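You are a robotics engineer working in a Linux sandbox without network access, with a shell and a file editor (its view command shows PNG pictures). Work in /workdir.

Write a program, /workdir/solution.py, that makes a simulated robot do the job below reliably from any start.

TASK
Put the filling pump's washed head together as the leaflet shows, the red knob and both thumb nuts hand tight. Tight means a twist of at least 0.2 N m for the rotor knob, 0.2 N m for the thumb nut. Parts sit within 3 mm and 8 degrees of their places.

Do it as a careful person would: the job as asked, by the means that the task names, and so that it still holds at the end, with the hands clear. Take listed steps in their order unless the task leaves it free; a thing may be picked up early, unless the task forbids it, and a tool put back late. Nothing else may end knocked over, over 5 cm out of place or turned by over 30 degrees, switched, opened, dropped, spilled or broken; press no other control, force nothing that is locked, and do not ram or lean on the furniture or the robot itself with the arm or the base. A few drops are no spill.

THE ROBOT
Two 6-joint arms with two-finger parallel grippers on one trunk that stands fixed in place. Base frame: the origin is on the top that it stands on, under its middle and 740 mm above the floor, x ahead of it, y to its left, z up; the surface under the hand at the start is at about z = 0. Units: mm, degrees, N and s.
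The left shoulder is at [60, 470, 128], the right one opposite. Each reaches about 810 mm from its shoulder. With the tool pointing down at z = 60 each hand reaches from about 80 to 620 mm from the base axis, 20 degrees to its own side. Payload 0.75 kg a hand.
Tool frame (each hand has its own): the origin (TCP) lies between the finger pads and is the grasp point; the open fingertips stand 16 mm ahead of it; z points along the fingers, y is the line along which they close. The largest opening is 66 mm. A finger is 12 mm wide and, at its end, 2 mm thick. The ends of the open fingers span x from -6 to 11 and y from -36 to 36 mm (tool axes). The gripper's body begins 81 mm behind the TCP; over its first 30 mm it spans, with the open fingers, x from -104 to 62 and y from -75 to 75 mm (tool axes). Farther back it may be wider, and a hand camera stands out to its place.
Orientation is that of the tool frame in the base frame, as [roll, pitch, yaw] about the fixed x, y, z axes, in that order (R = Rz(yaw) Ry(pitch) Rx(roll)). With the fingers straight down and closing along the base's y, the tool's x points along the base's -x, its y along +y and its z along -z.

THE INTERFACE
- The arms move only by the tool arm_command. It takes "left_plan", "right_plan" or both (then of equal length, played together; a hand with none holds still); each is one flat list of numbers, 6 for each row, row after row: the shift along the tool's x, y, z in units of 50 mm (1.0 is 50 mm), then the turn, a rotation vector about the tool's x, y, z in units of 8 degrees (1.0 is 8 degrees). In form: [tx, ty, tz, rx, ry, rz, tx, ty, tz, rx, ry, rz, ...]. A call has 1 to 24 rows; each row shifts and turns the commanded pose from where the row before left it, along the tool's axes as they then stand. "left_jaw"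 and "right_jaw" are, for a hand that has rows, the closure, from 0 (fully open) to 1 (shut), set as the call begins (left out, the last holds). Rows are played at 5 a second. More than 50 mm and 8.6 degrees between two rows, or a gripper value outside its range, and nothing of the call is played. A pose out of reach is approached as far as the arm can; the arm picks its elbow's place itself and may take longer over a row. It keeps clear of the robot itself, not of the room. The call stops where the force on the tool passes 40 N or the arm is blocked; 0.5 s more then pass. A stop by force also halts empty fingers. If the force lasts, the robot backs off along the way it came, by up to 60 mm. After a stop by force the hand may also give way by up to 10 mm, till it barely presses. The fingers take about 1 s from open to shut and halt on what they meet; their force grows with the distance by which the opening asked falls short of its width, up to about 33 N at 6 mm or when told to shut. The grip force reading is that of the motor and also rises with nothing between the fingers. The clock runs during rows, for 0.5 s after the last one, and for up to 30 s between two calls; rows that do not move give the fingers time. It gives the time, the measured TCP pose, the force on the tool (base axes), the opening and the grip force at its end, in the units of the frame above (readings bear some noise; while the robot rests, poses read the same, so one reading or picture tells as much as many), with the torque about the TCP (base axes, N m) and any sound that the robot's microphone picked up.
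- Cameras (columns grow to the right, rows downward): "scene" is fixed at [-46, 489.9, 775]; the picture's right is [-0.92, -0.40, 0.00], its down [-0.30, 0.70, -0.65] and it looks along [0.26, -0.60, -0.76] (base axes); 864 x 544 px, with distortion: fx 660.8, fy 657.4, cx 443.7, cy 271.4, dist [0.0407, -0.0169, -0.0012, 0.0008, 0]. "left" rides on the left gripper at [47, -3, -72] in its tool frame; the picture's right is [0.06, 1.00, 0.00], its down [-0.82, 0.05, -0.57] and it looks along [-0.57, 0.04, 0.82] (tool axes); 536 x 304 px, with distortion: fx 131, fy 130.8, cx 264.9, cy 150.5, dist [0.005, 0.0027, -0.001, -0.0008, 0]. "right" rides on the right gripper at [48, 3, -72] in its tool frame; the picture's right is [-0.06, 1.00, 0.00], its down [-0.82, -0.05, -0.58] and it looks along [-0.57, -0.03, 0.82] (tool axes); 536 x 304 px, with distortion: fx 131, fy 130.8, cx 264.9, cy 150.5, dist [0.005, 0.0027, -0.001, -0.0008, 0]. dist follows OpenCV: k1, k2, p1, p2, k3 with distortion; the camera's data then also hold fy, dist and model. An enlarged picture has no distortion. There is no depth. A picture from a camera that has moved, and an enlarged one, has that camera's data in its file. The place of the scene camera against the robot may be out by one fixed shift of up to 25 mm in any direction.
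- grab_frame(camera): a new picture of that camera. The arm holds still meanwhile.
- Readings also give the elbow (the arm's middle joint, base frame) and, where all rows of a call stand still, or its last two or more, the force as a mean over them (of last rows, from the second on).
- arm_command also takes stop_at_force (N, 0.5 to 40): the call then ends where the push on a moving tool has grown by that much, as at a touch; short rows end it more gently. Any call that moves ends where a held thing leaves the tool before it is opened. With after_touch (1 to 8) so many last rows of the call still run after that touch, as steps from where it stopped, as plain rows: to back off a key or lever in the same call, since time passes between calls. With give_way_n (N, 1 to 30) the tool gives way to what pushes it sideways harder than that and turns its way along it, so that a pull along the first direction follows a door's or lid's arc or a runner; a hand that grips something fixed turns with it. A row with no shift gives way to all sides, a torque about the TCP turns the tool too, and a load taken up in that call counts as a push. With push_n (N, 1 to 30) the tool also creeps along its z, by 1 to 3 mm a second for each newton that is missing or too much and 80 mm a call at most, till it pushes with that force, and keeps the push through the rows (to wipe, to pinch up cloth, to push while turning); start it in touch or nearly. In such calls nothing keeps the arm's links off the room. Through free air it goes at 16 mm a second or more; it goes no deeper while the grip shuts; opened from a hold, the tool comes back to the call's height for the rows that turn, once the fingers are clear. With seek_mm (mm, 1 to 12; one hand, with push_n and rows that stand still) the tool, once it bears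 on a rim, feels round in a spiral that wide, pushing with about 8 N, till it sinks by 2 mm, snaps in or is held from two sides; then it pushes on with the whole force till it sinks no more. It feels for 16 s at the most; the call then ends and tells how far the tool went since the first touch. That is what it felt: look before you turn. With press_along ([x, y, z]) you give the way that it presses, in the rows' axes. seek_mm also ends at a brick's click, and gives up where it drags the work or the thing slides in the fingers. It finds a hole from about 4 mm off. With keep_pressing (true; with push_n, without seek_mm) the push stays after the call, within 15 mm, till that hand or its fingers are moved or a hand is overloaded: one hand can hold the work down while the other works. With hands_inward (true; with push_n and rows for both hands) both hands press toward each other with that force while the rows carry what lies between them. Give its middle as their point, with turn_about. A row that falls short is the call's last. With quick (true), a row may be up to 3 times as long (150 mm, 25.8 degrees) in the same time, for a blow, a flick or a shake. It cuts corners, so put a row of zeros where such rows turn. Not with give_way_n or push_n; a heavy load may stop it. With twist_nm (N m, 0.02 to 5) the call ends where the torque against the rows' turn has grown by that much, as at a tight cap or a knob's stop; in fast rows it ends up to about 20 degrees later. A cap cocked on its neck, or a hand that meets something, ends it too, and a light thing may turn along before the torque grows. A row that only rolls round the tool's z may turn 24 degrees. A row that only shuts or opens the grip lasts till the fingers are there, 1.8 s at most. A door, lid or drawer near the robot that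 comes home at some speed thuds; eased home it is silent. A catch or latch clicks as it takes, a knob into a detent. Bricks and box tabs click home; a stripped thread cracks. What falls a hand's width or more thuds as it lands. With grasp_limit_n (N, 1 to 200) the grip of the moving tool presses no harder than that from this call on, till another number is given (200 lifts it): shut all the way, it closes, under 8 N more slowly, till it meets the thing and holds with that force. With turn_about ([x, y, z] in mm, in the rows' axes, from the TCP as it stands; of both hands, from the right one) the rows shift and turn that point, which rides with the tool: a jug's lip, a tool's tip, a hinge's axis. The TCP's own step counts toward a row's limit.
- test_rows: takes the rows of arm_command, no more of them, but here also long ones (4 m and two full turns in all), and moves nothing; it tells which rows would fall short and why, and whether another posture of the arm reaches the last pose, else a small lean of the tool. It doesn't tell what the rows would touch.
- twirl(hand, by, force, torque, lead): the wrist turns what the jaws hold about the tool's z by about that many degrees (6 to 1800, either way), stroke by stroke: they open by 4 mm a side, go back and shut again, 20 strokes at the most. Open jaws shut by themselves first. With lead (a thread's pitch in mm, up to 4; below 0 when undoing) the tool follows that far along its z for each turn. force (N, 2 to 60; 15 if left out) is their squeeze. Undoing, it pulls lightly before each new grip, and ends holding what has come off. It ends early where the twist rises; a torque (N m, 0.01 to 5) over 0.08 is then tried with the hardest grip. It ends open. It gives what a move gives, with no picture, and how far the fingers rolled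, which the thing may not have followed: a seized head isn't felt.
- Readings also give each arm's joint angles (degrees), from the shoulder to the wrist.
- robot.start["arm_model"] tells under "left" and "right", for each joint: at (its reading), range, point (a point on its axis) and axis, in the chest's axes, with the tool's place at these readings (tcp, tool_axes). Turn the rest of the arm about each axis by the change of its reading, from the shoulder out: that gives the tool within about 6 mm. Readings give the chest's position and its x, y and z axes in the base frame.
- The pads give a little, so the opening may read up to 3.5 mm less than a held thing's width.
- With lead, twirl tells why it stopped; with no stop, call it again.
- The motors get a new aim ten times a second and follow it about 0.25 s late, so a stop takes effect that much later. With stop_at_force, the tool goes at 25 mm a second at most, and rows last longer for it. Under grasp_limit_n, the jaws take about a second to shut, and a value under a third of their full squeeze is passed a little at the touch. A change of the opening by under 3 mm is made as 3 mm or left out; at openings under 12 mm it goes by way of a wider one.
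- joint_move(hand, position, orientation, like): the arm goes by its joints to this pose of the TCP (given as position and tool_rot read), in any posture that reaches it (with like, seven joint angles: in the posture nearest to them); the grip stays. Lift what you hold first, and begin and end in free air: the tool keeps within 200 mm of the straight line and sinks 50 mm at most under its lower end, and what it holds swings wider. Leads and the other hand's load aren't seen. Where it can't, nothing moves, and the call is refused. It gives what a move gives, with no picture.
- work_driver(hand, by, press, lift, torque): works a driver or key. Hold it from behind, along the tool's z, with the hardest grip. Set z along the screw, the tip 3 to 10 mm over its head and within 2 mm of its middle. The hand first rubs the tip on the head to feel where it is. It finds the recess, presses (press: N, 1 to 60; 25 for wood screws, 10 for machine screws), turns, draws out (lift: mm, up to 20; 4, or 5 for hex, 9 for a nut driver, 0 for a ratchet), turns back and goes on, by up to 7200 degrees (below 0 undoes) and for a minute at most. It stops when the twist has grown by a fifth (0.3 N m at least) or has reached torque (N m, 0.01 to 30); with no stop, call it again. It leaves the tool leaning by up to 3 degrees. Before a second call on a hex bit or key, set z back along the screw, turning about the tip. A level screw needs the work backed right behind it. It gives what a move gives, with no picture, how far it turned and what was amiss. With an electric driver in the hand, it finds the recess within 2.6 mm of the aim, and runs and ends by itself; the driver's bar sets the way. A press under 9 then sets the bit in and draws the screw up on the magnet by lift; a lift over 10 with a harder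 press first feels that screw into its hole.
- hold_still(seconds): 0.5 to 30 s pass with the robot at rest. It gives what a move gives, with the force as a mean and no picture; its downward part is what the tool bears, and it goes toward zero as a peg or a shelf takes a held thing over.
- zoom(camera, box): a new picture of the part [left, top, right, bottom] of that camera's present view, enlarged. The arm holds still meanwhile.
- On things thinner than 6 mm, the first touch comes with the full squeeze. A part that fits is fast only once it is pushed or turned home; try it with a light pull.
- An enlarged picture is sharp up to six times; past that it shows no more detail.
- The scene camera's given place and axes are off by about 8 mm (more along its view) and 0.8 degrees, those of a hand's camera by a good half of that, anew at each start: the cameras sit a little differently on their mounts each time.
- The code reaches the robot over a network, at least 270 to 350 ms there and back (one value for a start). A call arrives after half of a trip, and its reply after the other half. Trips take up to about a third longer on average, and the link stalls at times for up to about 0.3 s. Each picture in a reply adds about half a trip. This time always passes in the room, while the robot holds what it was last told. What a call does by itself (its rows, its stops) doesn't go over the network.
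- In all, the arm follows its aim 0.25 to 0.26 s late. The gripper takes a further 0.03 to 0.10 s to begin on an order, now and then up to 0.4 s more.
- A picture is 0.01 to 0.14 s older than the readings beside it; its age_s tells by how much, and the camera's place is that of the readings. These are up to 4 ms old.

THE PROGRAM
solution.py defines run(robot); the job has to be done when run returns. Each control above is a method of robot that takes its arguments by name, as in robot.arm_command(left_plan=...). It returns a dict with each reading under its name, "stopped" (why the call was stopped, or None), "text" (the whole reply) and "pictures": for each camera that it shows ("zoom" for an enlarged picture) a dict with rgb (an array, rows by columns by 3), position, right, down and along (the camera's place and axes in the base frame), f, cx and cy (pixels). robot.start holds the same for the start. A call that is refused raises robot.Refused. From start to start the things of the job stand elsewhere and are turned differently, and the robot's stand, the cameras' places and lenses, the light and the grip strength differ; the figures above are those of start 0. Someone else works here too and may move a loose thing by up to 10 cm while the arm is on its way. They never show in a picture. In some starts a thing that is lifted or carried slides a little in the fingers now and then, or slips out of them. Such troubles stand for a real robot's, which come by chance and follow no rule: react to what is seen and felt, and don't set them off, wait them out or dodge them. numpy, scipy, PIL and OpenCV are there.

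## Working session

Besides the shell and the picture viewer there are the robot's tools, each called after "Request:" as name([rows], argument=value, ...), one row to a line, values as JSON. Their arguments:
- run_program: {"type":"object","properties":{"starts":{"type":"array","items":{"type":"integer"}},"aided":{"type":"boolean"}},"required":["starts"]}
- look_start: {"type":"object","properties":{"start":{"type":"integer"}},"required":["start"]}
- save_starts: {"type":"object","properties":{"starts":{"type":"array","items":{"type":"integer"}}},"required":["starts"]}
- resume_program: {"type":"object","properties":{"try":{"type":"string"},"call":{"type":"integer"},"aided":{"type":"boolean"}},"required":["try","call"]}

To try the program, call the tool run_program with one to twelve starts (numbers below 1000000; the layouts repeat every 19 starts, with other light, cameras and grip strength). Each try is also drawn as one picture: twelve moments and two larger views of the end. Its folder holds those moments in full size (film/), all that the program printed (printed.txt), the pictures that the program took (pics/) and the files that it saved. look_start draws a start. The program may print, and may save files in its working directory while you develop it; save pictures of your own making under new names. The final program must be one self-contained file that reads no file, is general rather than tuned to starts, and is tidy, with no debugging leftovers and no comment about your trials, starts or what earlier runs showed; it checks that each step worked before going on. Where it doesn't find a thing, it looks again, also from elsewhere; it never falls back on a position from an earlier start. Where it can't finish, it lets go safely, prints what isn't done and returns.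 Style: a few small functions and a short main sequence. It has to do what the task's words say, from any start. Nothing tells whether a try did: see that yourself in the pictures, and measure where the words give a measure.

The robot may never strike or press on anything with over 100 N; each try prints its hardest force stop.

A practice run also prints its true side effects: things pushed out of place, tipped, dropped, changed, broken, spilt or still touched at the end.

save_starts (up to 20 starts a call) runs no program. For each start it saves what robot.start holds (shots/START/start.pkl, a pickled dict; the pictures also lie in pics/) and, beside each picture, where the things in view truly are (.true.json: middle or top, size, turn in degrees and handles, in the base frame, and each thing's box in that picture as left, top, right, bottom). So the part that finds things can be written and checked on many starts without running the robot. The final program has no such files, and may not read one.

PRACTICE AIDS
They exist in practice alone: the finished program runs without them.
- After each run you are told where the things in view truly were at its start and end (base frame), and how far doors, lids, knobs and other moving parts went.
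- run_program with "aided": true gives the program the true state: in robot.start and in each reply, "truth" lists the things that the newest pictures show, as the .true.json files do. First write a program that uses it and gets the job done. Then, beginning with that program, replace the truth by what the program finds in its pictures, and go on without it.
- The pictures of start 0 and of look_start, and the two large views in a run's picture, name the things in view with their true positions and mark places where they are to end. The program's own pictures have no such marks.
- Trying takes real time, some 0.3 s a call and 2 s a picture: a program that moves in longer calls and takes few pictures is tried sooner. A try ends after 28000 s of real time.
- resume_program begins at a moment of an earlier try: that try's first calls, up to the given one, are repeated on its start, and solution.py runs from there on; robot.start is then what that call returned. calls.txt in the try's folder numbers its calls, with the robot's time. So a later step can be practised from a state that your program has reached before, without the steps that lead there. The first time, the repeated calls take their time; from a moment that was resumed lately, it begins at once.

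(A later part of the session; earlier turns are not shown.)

View /tmp/m.png

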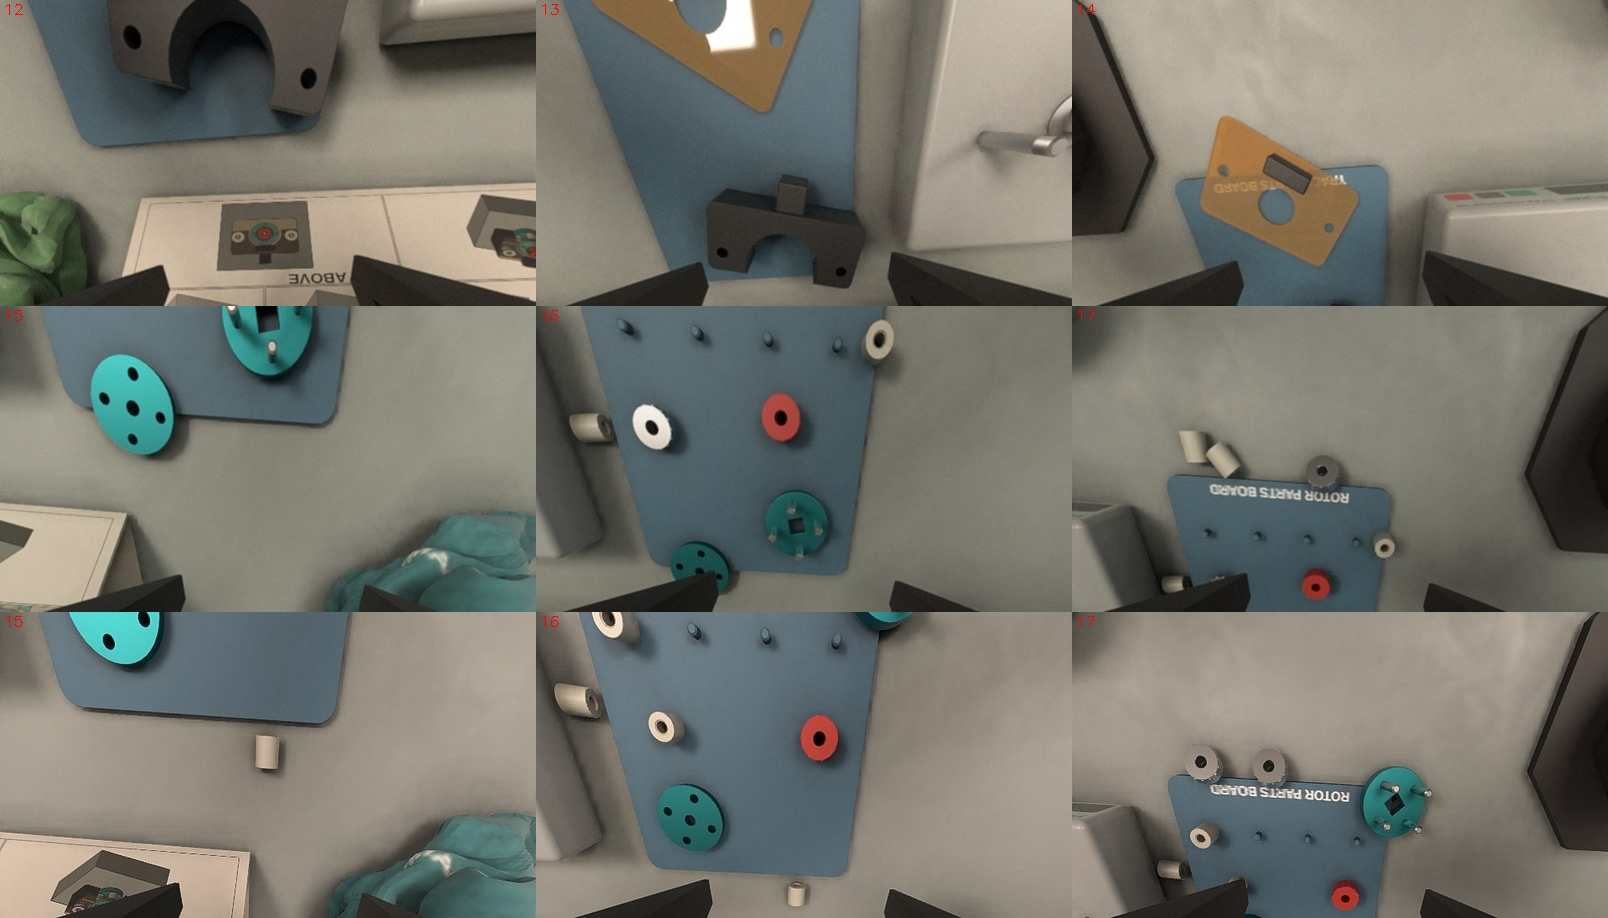

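```bash
cd /workdir; ls; ls dev
```

```text
dev
pics
runs
shots
solution.py
start0
build.sh
dims.py
e1.py
e2.py
e3.py
e4.py
errs.py
errs2.py
fing.py
geo.py
hand.py
hook.py
kin.py
lib0.py
main.py
mont.py
p1_geo.py
p2_arm.py
p3_parts.py
p4_find.py
pumpfit.py
```

```bash
cd /workdir/dev; cat p1_geo.py
```

```text
"""Puts the filling pump's head together: rotor, four rollers, disc, knob, track, cover, two thumb nuts.

Things are found by fitting the edges of simple solid models to enlarged pictures. Each arm is first
calibrated on its own fingers and on the pump. Poses are 4x4 matrices; units are mm and degrees.
"""
from dataclasses import dataclass
from itertools import product

import cv2
import numpy as np
from numpy.lib.stride_tricks import sliding_window_view
from scipy.optimize import least_squares
from scipy.spatial.transform import Rotation

inv, norm = np.linalg.inv, np.linalg.norm
UP = np.array([0.0, 0.0, 1.0])


class Trouble(Exception):
    """A step that did not work."""


# ---------------------------------------------------------------- poses

def pose(at=(0, 0, 0), turn=(0, 0, 0)):
    """A pose from a place and a rotation vector."""
    T = np.eye(4)
    T[:3, :3] = cv2.Rodrigues(np.radians(np.array(turn, float)))[0]
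    T[:3, 3] = at
    return T


def about(axis, angle):
    return pose(turn=np.eye(3)["xyz".index(axis)] * angle)


def turn_of(T):
    return np.degrees(cv2.Rodrigues(np.ascontiguousarray(T[:3, :3]))[0][:, 0])


def tilt_of(T):
    return np.degrees(np.arccos(np.clip(T[2, 2], -1, 1)))


def carry(T, points):
    return np.asarray(points, float) @ T[:3, :3].T + T[:3, 3]


def moved(T, shift=(0, 0, 0), turn=(0, 0, 0), pivot=None):
    """T turned about a point (its own origin by default) and shifted, in the outer axes."""
    pivot = T[:3, 3] if pivot is None else np.asarray(pivot)
    return pose(pivot + shift, turn) @ pose(-pivot) @ T


def swing(a, b):
    """The shortest rotation vector that takes direction a to direction b."""
    axis = np.cross(a, b)
    return np.degrees(np.arctan2(norm(axis), a @ b)) * axis / (norm(axis) + 1e-12)


def wrap(angle, period=360):
    return (angle + period / 2) % period - period / 2


DOWN = about("y", 180)


# ---------------------------------------------------------------- solid models

def box(hx, hy, r=0.01, x=0, y=0, bevel=0):
    return (x, y, hx, hy, r, bevel)


def disc(r, x=0, y=0, bevel=0):
    return (x, y, r, r, r, bevel)


def outside(shape, p):
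    """Signed distance of points from a rounded rectangle."""
    x, y, hx, hy, r, _ = shape
    a, b = np.abs(p[..., 0] - x) - hx + r, np.abs(p[..., 1] - y) - hy + r
    return np.hypot(np.maximum(a, 0), np.maximum(b, 0)) + np.minimum(np.maximum(a, b), 0) - r


def section(loops, p, under_top=9.0):
    """Signed distance of points from an outline with holes, whose top edges may be bevelled."""
    d = outside(loops[0], p) + np.maximum(loops[0][5] - under_top, 0)
    for hole in loops[1:]:
        d = np.maximum(d, np.maximum(hole[5] - under_top, 0) - outside(hole, p))
    return d


def rim(shape, step):
    """Points round a rounded rectangle, and the outward normals there."""
    x, y, hx, hy, r, _ = shape
    a = (np.arange(4)[:, None] + np.linspace(0, 1, 17)).ravel() * np.pi / 2
    n = np.c_[np.cos(a), np.sin(a)]
    p = np.repeat([[1, 1], [-1, 1], [-1, -1], [1, -1]], 17, 0) * [hx - r, hy - r] + r * n + [x, y]
    ring = np.c_[p, n][np.arange(69) % 68]
    s = np.r_[0, np.cumsum(norm(np.diff(ring[:, :2], axis=0), axis=1))]
    count = max(16, round(s[-1] / step))
    out = np.stack([np.interp((np.arange(count) + 0.5) * s[-1] / count, s, c) for c in ring.T], 1)
    return out[:, :2], out[:, 2:]


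class Model:
    """A thing made of upright prisms, each given as (bottom, top, outline, holes...)."""

    def __init__(self, solids, step=1.5):
        self.solids, self.walls, rims = solids, [], []
        for z0, z1, *loops in solids:
            for k, shape in enumerate(loops):
                p, n = rim(shape, step)
                keep = np.abs(section(loops, p)) < 0.1
                p, n, bevel = p[keep], n[keep], shape[5]
                for z, out in [(z0, 0), (z1 - bevel, 0)] + [(z1, bevel if k else -bevel)] * (bevel > 0):
                    rims.append(np.c_[p + out * n, np.full(len(p), z), -n[:, 1], n[:, 0], np.zeros(len(p))])
            if z1 - z0 > 3:
                heights = np.linspace(z0 + 0.7, z1 - 0.7 - loops[0][5], int((z1 - z0) / step) + 1)
                self.walls.append((loops[0], heights))
        self.rims = np.vstack(rims)
        self.points = self.rims[:, :3]
        self.middle = (self.points.min(0) + self.points.max(0)) / 2
        self.radius = norm(self.points - self.middle, axis=1).max()

    def distance(self, p):
        """Roughly how far points lie outside the thing."""
        return np.min([np.maximum(section(loops, p), np.maximum(z0 - p[..., 2], p[..., 2] - z1))
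                       for z0, z1, *loops in self.solids], 0)

    def edges(self, eye):
        """Points and directions of the rims, and of the walls' outlines as seen from eye."""
        out = [self.rims]
        for (x, y, hx, hy, r, _), z in self.walls:
            corners = np.array([[1, 1], [-1, 1], [-1, -1], [1, -1]]) * [hx - r, hy - r] + [x, y]
            if r > 0.9:
                d = eye[:2] - corners
                toward = np.arctan2(d[:, 1], d[:, 0])
                off = wrap(toward - toward[0], 2 * np.pi)
                ends = [off.argmin(), off.argmax()]
                a = toward[ends] + np.arccos(np.minimum(r / (norm(d[ends], axis=1) + 1e-9), 1)) * [1, -1]
                corners = corners[ends] + r * np.c_[np.cos(a), np.sin(a)]
            line = np.zeros((len(corners), len(z), 6))
            line[..., :2], line[..., 2], line[..., 5] = corners[:, None], z, 1
            out.append(line.reshape(-1, 6))
        return np.vstack(out)

    def hides(self, points, eye):
        """Which of the points the thing hides from eye (all in its own frame)."""
        hidden = np.zeros(len(points), bool)
        ray = eye - points
        ray = ray / norm(ray, axis=1)[:, None] + 1e-9
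        for z0, z1, *loops in self.solids:
            x, y, hx, hy = loops[0][:4]
            a, b = ([x - hx, y - hy, z0] - points) / ray, ([x + hx, y + hy, z1] - points) / ray
            enter, leave = np.maximum(np.minimum(a, b).max(1), 0.3), np.maximum(a, b).min(1)
            i = np.flatnonzero((leave > enter + 0.05) & ~hidden)
            if len(i):
                t = enter[i, None] + (leave - enter)[i, None] * np.linspace(0.02, 0.98, 9)
                p = points[i, None] + t[..., None] * ray[i, None]
                hidden[i] = (section(loops, p, z1 - p[..., 2]) < -0.12).any(1)
        return hidden


class Group:
    """Several models, each at its own pose, that are fitted as one."""

    def __init__(self, members):
        self.members = members
        self.points = np.vstack([carry(X, model.points) for model, X in members])
        self.middle = (self.points.min(0) + self.points.max(0)) / 2

    def edges(self, eye):
        parts = [(model.edges(carry(inv(X), eye)), X) for model, X in self.members]
        return np.vstack([np.c_[carry(X, e[:, :3]), e[:, 3:] @ X[:3, :3].T] for e, X in parts])

    def hides(self, points, eye):
        return np.any([model.hides(carry(inv(X), points), carry(inv(X), eye)) for model, X in self.members], 0)


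class Fingers:
    """The outline of both fingers as the hand's camera sees it, in the tool's frame."""
    OUTLINE = np.array([[18, 125, -35], [18, 25.2, -35], [15.2, 18.25, -20], [8.5, 1.6, 16], [8.5, 0, 16],
                        [-1.4, 0, 16], [-14.6, 3.6, -20], [-33, 8.6, -70], [-33, 125, -70]])
    middle = np.array([0, 0, 16])

    def __init__(self, gap):
        self.outlines = [(self.OUTLINE + [0, gap / 2, 0]) * [1, side, 1] for side in (1, -1)]

    def edges(self, eye):
        t = np.linspace(0.05, 0.95, 20)[:, None]
        return np.vstack([np.c_[a + t * (b - a), np.tile((b - a) / norm(b - a), (len(t), 1))]
                          for line in self.outlines for a, b in line[[[2, 3], [4, 5], [5, 6]]]])

    def hides(self, points, eye):
        return np.zeros(len(points), bool)


# ---------------------------------------------------------------- fitting models to pictures

FAINT = 0.012  # the change of log brightness per pixel at which an edge begins to count


def sample(image, pixels, mode=cv2.INTER_LINEAR):
    return cv2.remap(image, pixels.astype(np.float32), None, mode)


def camera_of(picture):
    T = pose(picture["position"])
    T[:3, :3] = Rotation.from_matrix(np.array([picture[k] for k in ("right", "down", "along")]).T).as_matrix()
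    return T


class View:
    """An enlarged picture, with the pose of its camera."""

    def __init__(self, picture, camera):
        self.rgb, self.camera, self.maps = picture["rgb"], camera, {}
        self.f, self.centre = picture["f"], np.array([picture["cx"], picture["cy"]])
        self.tone = cv2.GaussianBlur(np.log(self.rgb.astype(np.float32) + 30), (0, 0), 0.8)
        self.free = np.zeros(self.rgb.shape[:2], np.uint8)
        self.free[3:-3, 3:-3] = 1

    def pixel(self, points):
        p = (points - self.camera[:3, 3]) @ self.camera[:3, :3]
        return self.f * p[..., :2] / np.maximum(p[..., 2:], 1) + self.centre

    def scale(self, point):
        """Pixels to the millimetre at that point."""
        return self.f / max((point - self.camera[:3, 3]) @ self.camera[:3, 2], 1)

    def ground(self, pixel, z):
        """Where the ray through a pixel meets the height z."""
        ray = self.camera[:3, :3] @ np.r_[(pixel - self.centre) / self.f, 1]
        return self.camera[:3, 3] + ray * (z - self.camera[2, 3]) / min(ray[2], -1e-3)

    def shows(self, points):
        return sample(self.free, self.pixel(points).reshape(1, -1, 2), cv2.INTER_NEAREST)[0] > 0

    def blank(self, outline):
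        corners = [np.int32(self.pixel(outline))]
        cv2.polylines(cv2.fillPoly(self.free, corners, 0), corners, True, 0, 9)

    def contour(self, model, X, blockers=()):
        """The edge points of a thing at X that should be in sight, with their pixels and normals."""
        eye = self.camera[:3, 3]
        edges = model.edges(carry(inv(X), eye))
        P = carry(X, edges[:, :3])
        i = np.flatnonzero(self.shows(P))
        for other, Y in [(model, X), *blockers]:
            i = i[~other.hides(carry(inv(Y), P[i]), carry(inv(Y), eye))]
        uv = self.pixel(P[i])
        along = self.pixel(P[i] + edges[i, 3:] @ X[:3, :3].T * 0.1) - uv
        return edges[i, :3], uv, along[:, ::-1] * [1, -1] / (norm(along, axis=1)[:, None] + 1e-9)

    def peaks(self, uv, n, reach):
        """Offset and weight of each edge met within reach pixels across each contour point."""
        line = uv[:, None] + np.arange(-reach - 2, reach + 3)[:, None] * n[:, None]
        tone = sum(sample(self.tone, line + k * n[:, None, ::-1] * [1, -1]) for k in (-1.5, 0, 1.5)) / 3
        slope = norm(tone[:, 2:] - tone[:, :-2], axis=2) / 2 * sample(self.free, line[:, 1:-1], cv2.INTER_NEAREST)
        a, b, c = slope[:, :-2], slope[:, 1:-1], slope[:, 2:]
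        at = np.arange(-reach, reach + 1) + np.clip((c - a) / (2 * (2 * b - a - c) + 1e-9), -0.5, 0.5)
        return at, ((b >= a) & (b > c)) * b ** 2 / (b ** 2 + (2 * FAINT) ** 2)

    def edge_maps(self, shrink):
        """The picture's edges sorted into 12 directions, at a smaller scale and spread out a little."""
        if shrink not in self.maps:
            small = cv2.resize(self.tone, None, fx=1 / shrink, fy=1 / shrink, interpolation=cv2.INTER_AREA)
            gx, gy = (cv2.Scharr(small, cv2.CV_32F, *d) / 32 for d in ((1, 0), (0, 1)))
            xx, yy, xy = (gx * gx).sum(2), (gy * gy).sum(2), (gx * gy).sum(2)
            angle, power = np.arctan2(2 * xy, xx - yy), xx + yy
            power = power / (power + 0.5 * cv2.blur(power, (7, 7)) + FAINT ** 2)
            power *= cv2.resize(self.free, power.shape[::-1], interpolation=cv2.INTER_NEAREST)
            maps = np.stack([power * np.exp(5 * (np.cos(angle - k * np.pi / 6) - 1)) for k in range(12)])
            self.maps[shrink] = np.float32([cv2.GaussianBlur(m, (0, 0), 0.8) for m in maps - maps.mean(0)])
        return self.maps[shrink]


def refine(view, model, X, blockers=(), slack=(5, 5), reach=(8, 4, 3)):
    """Fit a thing's edges to the picture, within about slack (mm, degrees) of X.

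    Gives its pose and the share of its edges that agree with the picture."""
    prior, total = np.repeat([1 / slack[0], 1 / slack[1]], 3) ** 2, np.zeros(6)
    for width in reach:
        P, uv, n = view.contour(model, X, blockers)
        if len(P) < 15:
            return X, 0.0
        at, weight = view.peaks(uv, n, width + 1)
        middle = carry(X, model.middle)
        J = np.stack([((view.pixel(carry(moved(X, d[:3], d[3:], middle), P)) - uv) * n).sum(1) / 0.05
                      for d in np.eye(6) * 0.05], 1)
        step, rows = np.zeros(6), np.arange(len(P))
        for sigma in np.geomspace(width * 0.6, max(width * 0.2, 0.7), 5):
            w = weight * np.exp(-0.5 * ((at - (J @ step)[:, None]) / sigma) ** 2)
            best = w.argmax(1)
            w = w[rows, best]
            A = J.T * w / (4 * sigma ** 2)
            step = np.linalg.solve(A @ J + np.diag(prior), A @ at[rows, best] - prior * total)
        X, total = moved(X, step[:3], step[3:], middle), total + step
    return X, w.sum() / (len(w) + 5)


def match(view, model, guesses, reach, grain=0.7, blockers=(), slack=(8, 8), keep=4):
    """Slide each guess over the picture by up to reach mm and refine the likeliest. Gives the fits, best first."""
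    scale = np.median([view.scale(carry(X, model.middle)) for X in guesses])
    shrink = int(np.clip(round(scale * grain), 1, 12))
    r = min(int(reach * scale / shrink) + 1, 60)
    padded = np.pad(view.edge_maps(shrink), ((0, 0), (r, r + 1), (r, r + 1)))
    windows, found = sliding_window_view(padded, (2 * r + 1, 2 * r + 1), (1, 2)), []
    for X in guesses:
        _, uv, n = view.contour(model, X, blockers)
        if len(uv) < 15:
            continue
        u, v = ((uv + 0.5) / shrink).astype(int).T
        k = np.round(np.arctan2(n[:, 1], n[:, 0]) * 12 / np.pi).astype(int) % 12
        score, middle = windows[k, v, u].sum(0) / (len(k) + 20), carry(X, model.middle)
        for _ in range(2):
            _, top, _, at = cv2.minMaxLoc(score)
            cv2.circle(score, at, 4, -1, -1)
            found.append((top, X, middle, (np.array(at) - r) * shrink))
    fits = []
    for _, X, middle, slide in sorted(found, key=lambda f: -f[0])[:keep]:
        X = moved(X, view.ground(view.pixel(middle) + slide, middle[2]) - middle)
        fits.append(refine(view, model, X, blockers, slack, (3 * shrink + 2, 2 * shrink + 1, 4, 3)))
    return sorted(fits, key=lambda f: -f[1]) or [(guesses[0], 0.0)]


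def spread(X, shifts=(0,), heights=(0,), yaws=(0,), pivot=None):
    """Guesses round the pose X."""
    return [moved(X, (x, y, z), UP * yaw, pivot) for x, y, z, yaw in product(shifts, shifts, heights, yaws)]
```

```bash
cd /workdir/dev; cat p2_arm.py; cat p3_parts.py
```

```text
# ---------------------------------------------------------------- the arms

UPPER_ARM, FOREARM, HAND = 305.9, 300.0, 199.7
JOINT_RANGE = np.array([[-170, -85, 10, -150, 20, -165], [170, 78, 162, 150, 121, 165]])
TRAVEL_HEIGHT = 185


def forward(shoulder, q):
    """The tool's pose at these angles of waist, shoulder, elbow, forearm roll, wrist pitch and wrist roll."""
    T = pose(shoulder, UP * q[0]) @ about("y", q[1]) @ pose(UP * UPPER_ARM, (0, q[2], 0))
    return T @ pose(UP * FOREARM, UP * q[3]) @ about("y", q[4]) @ about("z", q[5]) @ pose(UP * HAND)


def joints(shoulder, T):
    """The joint angles for a pose of the tool; where it is out of reach, the elbow comes out straight."""
    x, y, z = T[:3, 3] - HAND * T[:3, 2] - shoulder
    elbow = np.arccos(min((x * x + y * y + z * z - UPPER_ARM ** 2 - FOREARM ** 2) / (2 * UPPER_ARM * FOREARM), 1))
    lift = np.arctan2(np.hypot(x, y), z) - np.arctan2(FOREARM * np.sin(elbow), UPPER_ARM + FOREARM * np.cos(elbow))
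    q = np.degrees([np.arctan2(y, x), lift, elbow])
    W = (about("z", q[0]) @ about("y", q[1] + q[2])).T @ T
    return np.r_[q, np.degrees([np.arctan2(W[1, 2], W[0, 2]), np.arccos(W[2, 2]), np.arctan2(W[2, 1], -W[2, 0])])]


class Arm:
    """One arm with its hand and camera. Its poses are true ones: the joints' zero errors are taken out."""

    def __init__(self, robot, side):
        self.robot, self.side, self.sign = robot, side, 1 if side == "left" else -1
        self.shoulder = np.array([60, 470 * self.sign, 128])
        self.zero_error, self.slack = np.zeros(6), np.zeros(6)
        self.note(robot.start)
        self.lens = robot.start["pictures"][side]
        given = inv(self.tool) @ camera_of(self.lens)
        self.given_mount = moved(given, np.array([47.5, -2.7 * self.sign, -71]) - given[:3, 3])
        self.camera_bias = self.lens["position"] - (self.tool @ self.given_mount)[:3, 3]
        self.mount = self.given_mount

    def note(self, reply):
        T = pose(reply[self.side + "_position"])
        T[:3, :3] = Rotation.from_euler("xyz", reply[self.side + "_tool_rot"], degrees=True).as_matrix()
        self.reading, self.gap = joints(self.shoulder, T), reply[self.side + "_finger_gap"]
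        self.reply = reply

    @property
    def tool(self):
        return forward(self.shoulder, self.reading + self.zero_error)

    @property
    def stiction(self):
        """How far each joint's command has to lead before the joint follows."""
        reach = norm((self.tool - pose(self.shoulder))[:2, 3])
        return np.array([0.13, 0.05 + reach / 700, 0.4, 0.2, 0.25, 0.12])

    def command(self, rows, gap=None, **options):
        if gap is not None:
            options[self.side + "_jaw"] = float(np.clip(1 - gap / 66, 0, 1))
        for i in range(0, len(rows), 24):
            self.note(self.robot.arm_command(**{self.side + "_plan": np.ravel(rows[i:i + 24]).tolist()}, **options))
            if self.reply["stopped"]:
                raise Trouble(self.reply["stopped"])

    def move(self, *poses, step=45, gap=None):
        """Go through these poses by the joints, step mm to a row, with each joint led by its stiction."""
        q, aim = self.reading, self.reading + self.slack
        last, rows = forward(self.shoulder, aim), []
        for T in poses:
            goal = np.clip(joints(self.shoulder, T), *(JOINT_RANGE.T + [-4, 4]).T) - self.zero_error
            lead = self.stiction * np.clip((goal - q) / 0.1, -1, 1)
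            for count in range(1, 200):
                aims = np.linspace(q, goal, count + 1)[1:] + lead
                path = [last] + [forward(self.shoulder, a) for a in aims]
                steps = np.array([np.r_[S[:3, 3] / 50, turn_of(S) / 8] for S in inv(path[:-1]) @ path[1:]])
                if norm(steps[:, :3], axis=1).max() * 50 < min(step + 12, 49) and norm(steps[:, 3:], axis=1).max() < 1.05:
                    break
            rows += list(steps)
            q, aim, last = goal, aims[-1], path[-1]
        self.slack = np.zeros(6)
        self.command(rows, gap)
        self.slack = np.clip(aim - self.reading, -self.stiction, self.stiction)

    def settle(self, T, across=0.8, along=2.0, tries=5):
        """Go to a pose close by, and again until the hand has really got there."""
        for _ in range(tries):
            self.move(T, step=12)
            miss = (self.tool - T)[:3, 3]
            if norm(miss[:2]) < across and abs(miss[2]) < along:
                break

    def travel(self, T, gap=None):
        """Go up, across and down to a pose."""
        self.move(*[moved(P, UP * max(TRAVEL_HEIGHT - P[2, 3], 0)) for P in (self.tool, T)], T, gap=gap)

    def park(self):
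        spot = pose((300, 400 * self.sign, 200)) @ DOWN
        if norm((self.tool - spot)[:3, 3]) > 40:
            self.travel(spot)

    def grip(self, gap):
        self.command(np.zeros((5, 6)), gap)

    def look(self, points, margin=10):
        """An enlarged picture that takes in these points, with the fingers blanked out."""
        p = carry(inv(self.tool @ self.mount), points)
        depth = np.maximum(p[:, 2:], 20)
        uv = self.lens["f"] * p[:, :2] / depth + [self.lens["cx"], self.lens["cy"]]
        size, pad = np.array(self.lens["rgb"].shape[1::-1]), self.lens["f"] * margin / depth
        low, high = np.clip([(uv - pad).min(0), (uv + pad).max(0)], 0, size)
        half = size / 2 * np.clip(((high - low) / size).max(), 1 / 6, 0.6)
        centre = np.clip((low + high) / 2, half, size - half)
        corners = np.r_[centre - half, centre + half].round().astype(int).tolist()
        picture = self.robot.zoom(camera=self.side, box=corners)["pictures"]["zoom"]
        reading = joints(self.shoulder, moved(camera_of(picture), -self.camera_bias) @ inv(self.given_mount))
        self.slack, self.reading = self.slack + self.reading - reading, reading
        view = View(picture, self.tool @ self.mount)
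        if self.mount is not self.given_mount:
            for outline in Fingers(self.gap).outlines:
                view.blank(carry(self.tool, outline))
        return view

    def find_fingers(self):
        """Find where the camera really sits on the hand."""
        for yaw in (30, -30, 60):
            view = self.look(carry(self.tool, [[5, 45, 16], [5, -45, 16], [-14, 0, -20]]), 12)
            guesses = [moved(self.tool, view.camera[:3, 2] * d) for d in range(-18, 19, 3)]
            X, score = match(view, Fingers(self.gap), guesses, 18, slack=(20, 0.3))[0]
            if score > 0.75:
                self.mount = inv(X) @ view.camera
                return
            self.move(pose((220, 260 * self.sign, 260), UP * yaw) @ DOWN)
        raise Trouble(f"the {self.side} camera doesn't show the fingers")


# ---------------------------------------------------------------- the things

@dataclass(eq=False)
class Kind:
    name: str
    model: Model
    width: float        # between the fingers
    hold: tuple         # the point of it that is gripped
    depth: float        # how far the fingertips reach past that point
    folds: int          # in how many turned positions it fits (24: round)
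    entry: float        # height of its underside where it meets its guides
    seat: float         # and where it is home
    yaws: tuple = tuple(range(0, 360, 15))
    screwed: bool = False


@dataclass(eq=False)
class Thing:
    kind: Kind
    pose: np.ndarray

    @property
    def solid(self):
        return self.kind.model, self.pose

    @property
    def middle(self):
        return carry(self.pose, self.kind.model.middle)


PINS = [(18.5, 0), (0, 18.5), (-18.5, 0), (0, -18.5)]
STUDS = [(50, 6), (-50, 6)]
DECK = 62.5  # height of the pump's top; the pump's frame lies under its shaft, with y to its back

BODY = Model([(0, DECK - 1, box(84, 79, 5))], 6)
POSTS = Model([(DECK, 64.1, disc(13.6)), (64.1, 97.3, box(5.7, 5.7)), (97.3, 115.4, disc(3.95, bevel=1))]
              + [(DECK, 124, disc(4, x, y, 1)) for x, y in STUDS])
PUMP = Group([(BODY, pose()), (Model(POSTS.solids, 3), pose())])

ROTOR = Kind("rotor", Model([(0, 11.5, disc(27), box(6.5, 6.5))] + [(11.5, 39, disc(3, x, y, 1.2)) for x, y in PINS]),
             54, (0, 0, 6), 3, 4, 115.4, 64.1)
ROLLER = Kind("roller", Model([(0, 19.8, disc(8.5), disc(3.4, bevel=1))], 1), 17, (0, 0, 13), 4, 24, 103.1, 75.6)
DISC = Kind("disc", Model([(0, 8.9, disc(27), disc(4.4), *[disc(3.4, x, y) for x, y in PINS])]),
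            54, (0, 0, 5), 3, 4, 115.4, 97.3)
KNOB = Kind("knob", Model([(0, 4.5, disc(7.5), disc(4.15)), (4.5, 19.6, disc(12.5), disc(4.15))], 1),
            25, (0, 0, 10), 6, 24, 115.4, 106.2, screwed=True)
TRACK = Kind("track", Model([(0, 45.5, box(62, 28, 6, y=18), disc(30.5), *[disc(4.6, x, y) for x, y in STUDS]),
                             (12, 44.6, box(10.5, 10.9, 1, y=56.8))], 2),
             21, (0, 58, 30), 6, 1, 124, DECK, yaws=(90, 270))
COVER = Kind("cover", Model([(0, 4.5, box(62, 41, 8.3, y=5), disc(16.5), *[disc(4.7, x, y) for x, y in STUDS]),
                             (4.5, 24, box(17.5, 6.6, 1.5, y=33))], 2),
             35, (0, 33, 14), 5, 1, 124, 108, yaws=(90, 270))
NUT = Kind("thumb nut", Model([(0, 4.5, disc(9), disc(4.2)), (4.5, 13.5, disc(12.5), disc(4.2))], 1),
           25, (0, 0, 8), 5.5, 24, 124, 112.5, screwed=True)
```

```bash
cd /workdir/dev; cat p4_find.py; cat hook.py; cat e4.py; cat build.sh
```

```text
# ---------------------------------------------------------------- finding the pump

def locate_pump(robot):
    """Likely poses of the pump, from the scene camera."""
    height, width = robot.start["pictures"]["scene"]["rgb"].shape[:2]
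    picture = robot.zoom(camera="scene", box=[0, 0, width, height])["pictures"]["zoom"]
    view = View(picture, camera_of(picture))
    guesses = [pose((x, y, 0), UP * yaw) for x, y, yaw in product((160, 260, 360), (-100, 0, 100), range(0, 360, 6))]
    return match(view, PUMP, guesses, 60, grain=2.5, slack=(15, 1.5), keep=8)


def viewpoint(arm, point, back, lean=0, side=0, roll=0):
    """A pose of the hand that looks at a point from back mm away, leaning toward the arm's own shoulder."""
    x, y, _ = point - arm.shoulder
    heading = np.degrees(np.arctan2(y, x)) + side
    return pose(point, UP * heading) @ about("y", -lean) @ about("z", roll - side) @ DOWN @ pose(-UP * back)


def solve_zero_errors(arms, sightings, pump):
    """Set the arms' zero errors so that all sightings agree on one level pump. Gives the pump's pose."""
    def placed(x):
        return pose((x[0], x[1], 0), UP * x[2])

    def misfit(x):
        errors = dict(zip(arms, x[3:].reshape(-1, 6)))
        misses = [inv(placed(x)) @ forward(arm.shoulder, q + errors[arm]) @ seen for arm, q, seen in sightings]
        return np.r_[np.ravel([np.r_[(carry(M, UP * 95) - UP * 95) / 0.4, turn_of(M) / 0.2] for M in misses]), x[3:] / 2]

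    start = np.r_[pump[:2, 3], np.degrees(np.arctan2(pump[1, 0], pump[0, 0])), *[arm.zero_error for arm in arms]]
    x = least_squares(misfit, start, loss="soft_l1").x
    for arm, error in zip(arms, x[3:].reshape(-1, 6)):
        arm.zero_error = error
    return placed(x)


def sight_pump(arm, pump, rough):
    """The pump's pose as the hand's camera sees it, or None."""
    view = arm.look(carry(pump, POSTS.points), 35 if rough else 15)
    if rough:
        guesses = spread(pump, (-30, -10, 10, 30), (-10, 10), (-4, 4, 176, 184), carry(pump, (0, 3, 0)))
    else:
        guesses = spread(pump, (-7, 7), (-6, 0, 6), (-2, 2))
    X, score = match(view, POSTS, guesses, 12, grain=1.5, slack=(15, 8), keep=10)[0]
    return X if score > 0.55 else None


def calibrate(arms, pump):
    """Look at the pump from several sides with each arm. Gives its pose."""
    sightings = []
    for arm in arms:
        count = 0
        for stance in [(110, 25, 0, 0), (90, 28, 45, 80), (220, 45, 0, 0), (90, 28, -45, -80), (130, 35, 20, -40)]:
            arm.travel(viewpoint(arm, carry(pump, UP * 90), *stance))
            seen = sight_pump(arm, pump, rough=count == 0)
            if seen is not None:
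                sightings.append((arm, arm.reading, inv(arm.tool) @ seen))
                pump, count = solve_zero_errors(arms, sightings, seen), count + 1
            if count == 4:
                break
        arm.park()
        if count < 2:
            raise Trouble("the pump wasn't found")
    return pump




# ================= development hook =================
import pickle as _pk, time as _tm, os as _os
np.set_printoptions(suppress=True, linewidth=220, precision=1)
_LOG = open('log.txt', 'w', buffering=1)
_S = dict(n=0, view=None, img=None, t=0, truth=None, call=0)
def log(*a): print(*a, file=_LOG)
def _flush():
    if _S['img'] is not None: cv2.imwrite(f"v{_S['n']:03}.jpg", _S['img'], [1, 88])
class _Proxy:
    def __init__(s, r): s._r = r; s.start = r.start; s.Refused = r.Refused; _S['truth'] = r.start.get('truth')
    def __getattr__(s, name):
        f = getattr(s._r, name)
        def call(**k):
            r = f(**k); _S['call'] += 1
            if r.get('truth'): _S['truth'] = r['truth']
            _S['t'] = r.get('t', _S['t'])
            if name != 'zoom':
                side = k.get('hand') or ('left' if 'left_plan' in k else 'right')
                kk = {a: (len(b) // 6 if a.endswith('plan') else b) for a, b in k.items()}
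                extra = [l for l in r['text'].split('\n') if not l.startswith(('left', 'right', 'chest', 't:', 'truth'))]
                log(f"  #{_S['call']} {_S['t']} {name[:5]}", *[f'{a}={round(b,2) if isinstance(b,float) else b}' for a, b in kk.items()], '|', r.get(side + '_position'), 'F', r.get(side + '_contact_force'), 'M', r.get(side + '_torque'), 'g', r.get(side + '_finger_gap'), r.get(side + '_grip_force'), ('STOP ' + r['stopped']) if r.get('stopped') else '', ' / '.join(extra)[:400])
            return r
        return call
_View_init = View.__init__
def _vi(s, picture, camera):
    _View_init(s, picture, camera); _flush(); _S['n'] += 1; s.n = _S['n']; _S['view'] = s
    _S['img'] = np.ascontiguousarray(s.rgb[:, :, ::-1]); cv2.putText(_S['img'], str(s.n), (3, 14), 0, .5, (0, 0, 255), 1)
    s.picture = picture
View.__init__ = _vi
_look = Arm.look
def _lk(s, *a, **k):
    v = _look(s, *a, **k)
    _pk.dump(dict(picture={k: (cv2.imencode('.png', x)[1] if k == 'rgb' else x) for k, x in v.picture.items()}, camera=v.camera, tool=s.tool, gap=s.gap, side=s.side, reading=s.reading, mount=s.mount, truth=_S['truth']), open(f'v{v.n:03}.pkl', 'wb'))
    return v
Arm.look = _lk
_depth = [0]
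def _name(m):
    for k, v in globals().items():
        if v is m or (isinstance(v, Kind) and v.model is m): return k
    return type(m).__name__
def _shown(view, model, X, sc, bl):
    if view is _S['view']:
        for u in view.contour(model, X, bl)[1]: cv2.circle(_S['img'], tuple((u * 16).astype(int).tolist()), 10, (0, 255, 255) if sc > .5 else (255, 0, 255), -1, cv2.LINE_AA, 4)
        _flush()
    log(f"    v{view.n} {_name(model)} {sc:.2f} at {carry(X, model.middle)} tilt {tilt_of(X):.1f} yaw {np.degrees(np.arctan2(X[1,0],X[0,0])):.1f}")
_match, _refine = match, refine
def match(view, model, guesses, reach, grain=0.7, blockers=(), **k):
    _depth[0] += 1; out = _match(view, model, guesses, reach, grain, blockers, **k); _depth[0] -= 1
    if not _depth[0]: _shown(view, model, *out[0], blockers)
    return out
def refine(view, model, X, blockers=(), *a, **k):
    out = _refine(view, model, X, blockers, *a, **k)
    if not _depth[0]: _shown(view, model, *out, blockers)
    return out
_run = globals().get('run')
def run(robot):
    t = _tm.time()
    try: (globals().get('experiment') or _run)(_Proxy(robot))
    finally: _flush(); log('real', round(_tm.time() - t), 'cpu', round(_tm.process_time()))
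def experiment(robot):
    arms=[Arm(robot,'right'),Arm(robot,'left')]
    for a in arms: a.find_fingers()
    for a in arms: a.park()
    fits=locate_pump(robot); _pk.dump(_S['view'].picture,open('scene.pkl','wb'))
    t=[t for t in robot.start['truth'] if t['name']=='filling pump'][0]
    P=pose((*t['centre'][:2],0),UP*t['yaw'])@pose((0,12,0)); E=inv(P)@fits[0][0]
    print('scene',[round(f[1],2) for f in fits[:4]],E[:3,3],turn_of(E))
    pump=fits[0][0] if norm(E[:2,3])<60 and abs(wrap(turn_of(E)[2],180))<10 else P
    pump=calibrate(arms,pump); E=inv(P)@pump
    print('pump',E[:3,3],turn_of(E),[a.zero_error for a in arms]); _pk.dump(pump,open('pump.pkl','wb'))
    log('survey from',_S['n']+1)
    for a in arms:
        for x in (390,260,130):
            a.travel(pose((x,215*a.sign,190))@DOWN)
            a.look([[x-105,215*a.sign+k*170,10] for k in (1,-1)]+[[x+50,215*a.sign,10]],2)
        a.park()
#!/bin/bash
# build.sh [experiment files]: solution.py = parts + hook + experiment ; build.sh final: parts only
cd /workdir/dev
cat p[0-9]_*.py > main.py
if [ "$1" = final ]; then cp main.py ../solution.py; else cat main.py hook.py "$@" > ../solution.py; fi
python3 -c "import ast;ast.parse(open('/workdir/solution.py').read())" && python3 -c "import main"
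```

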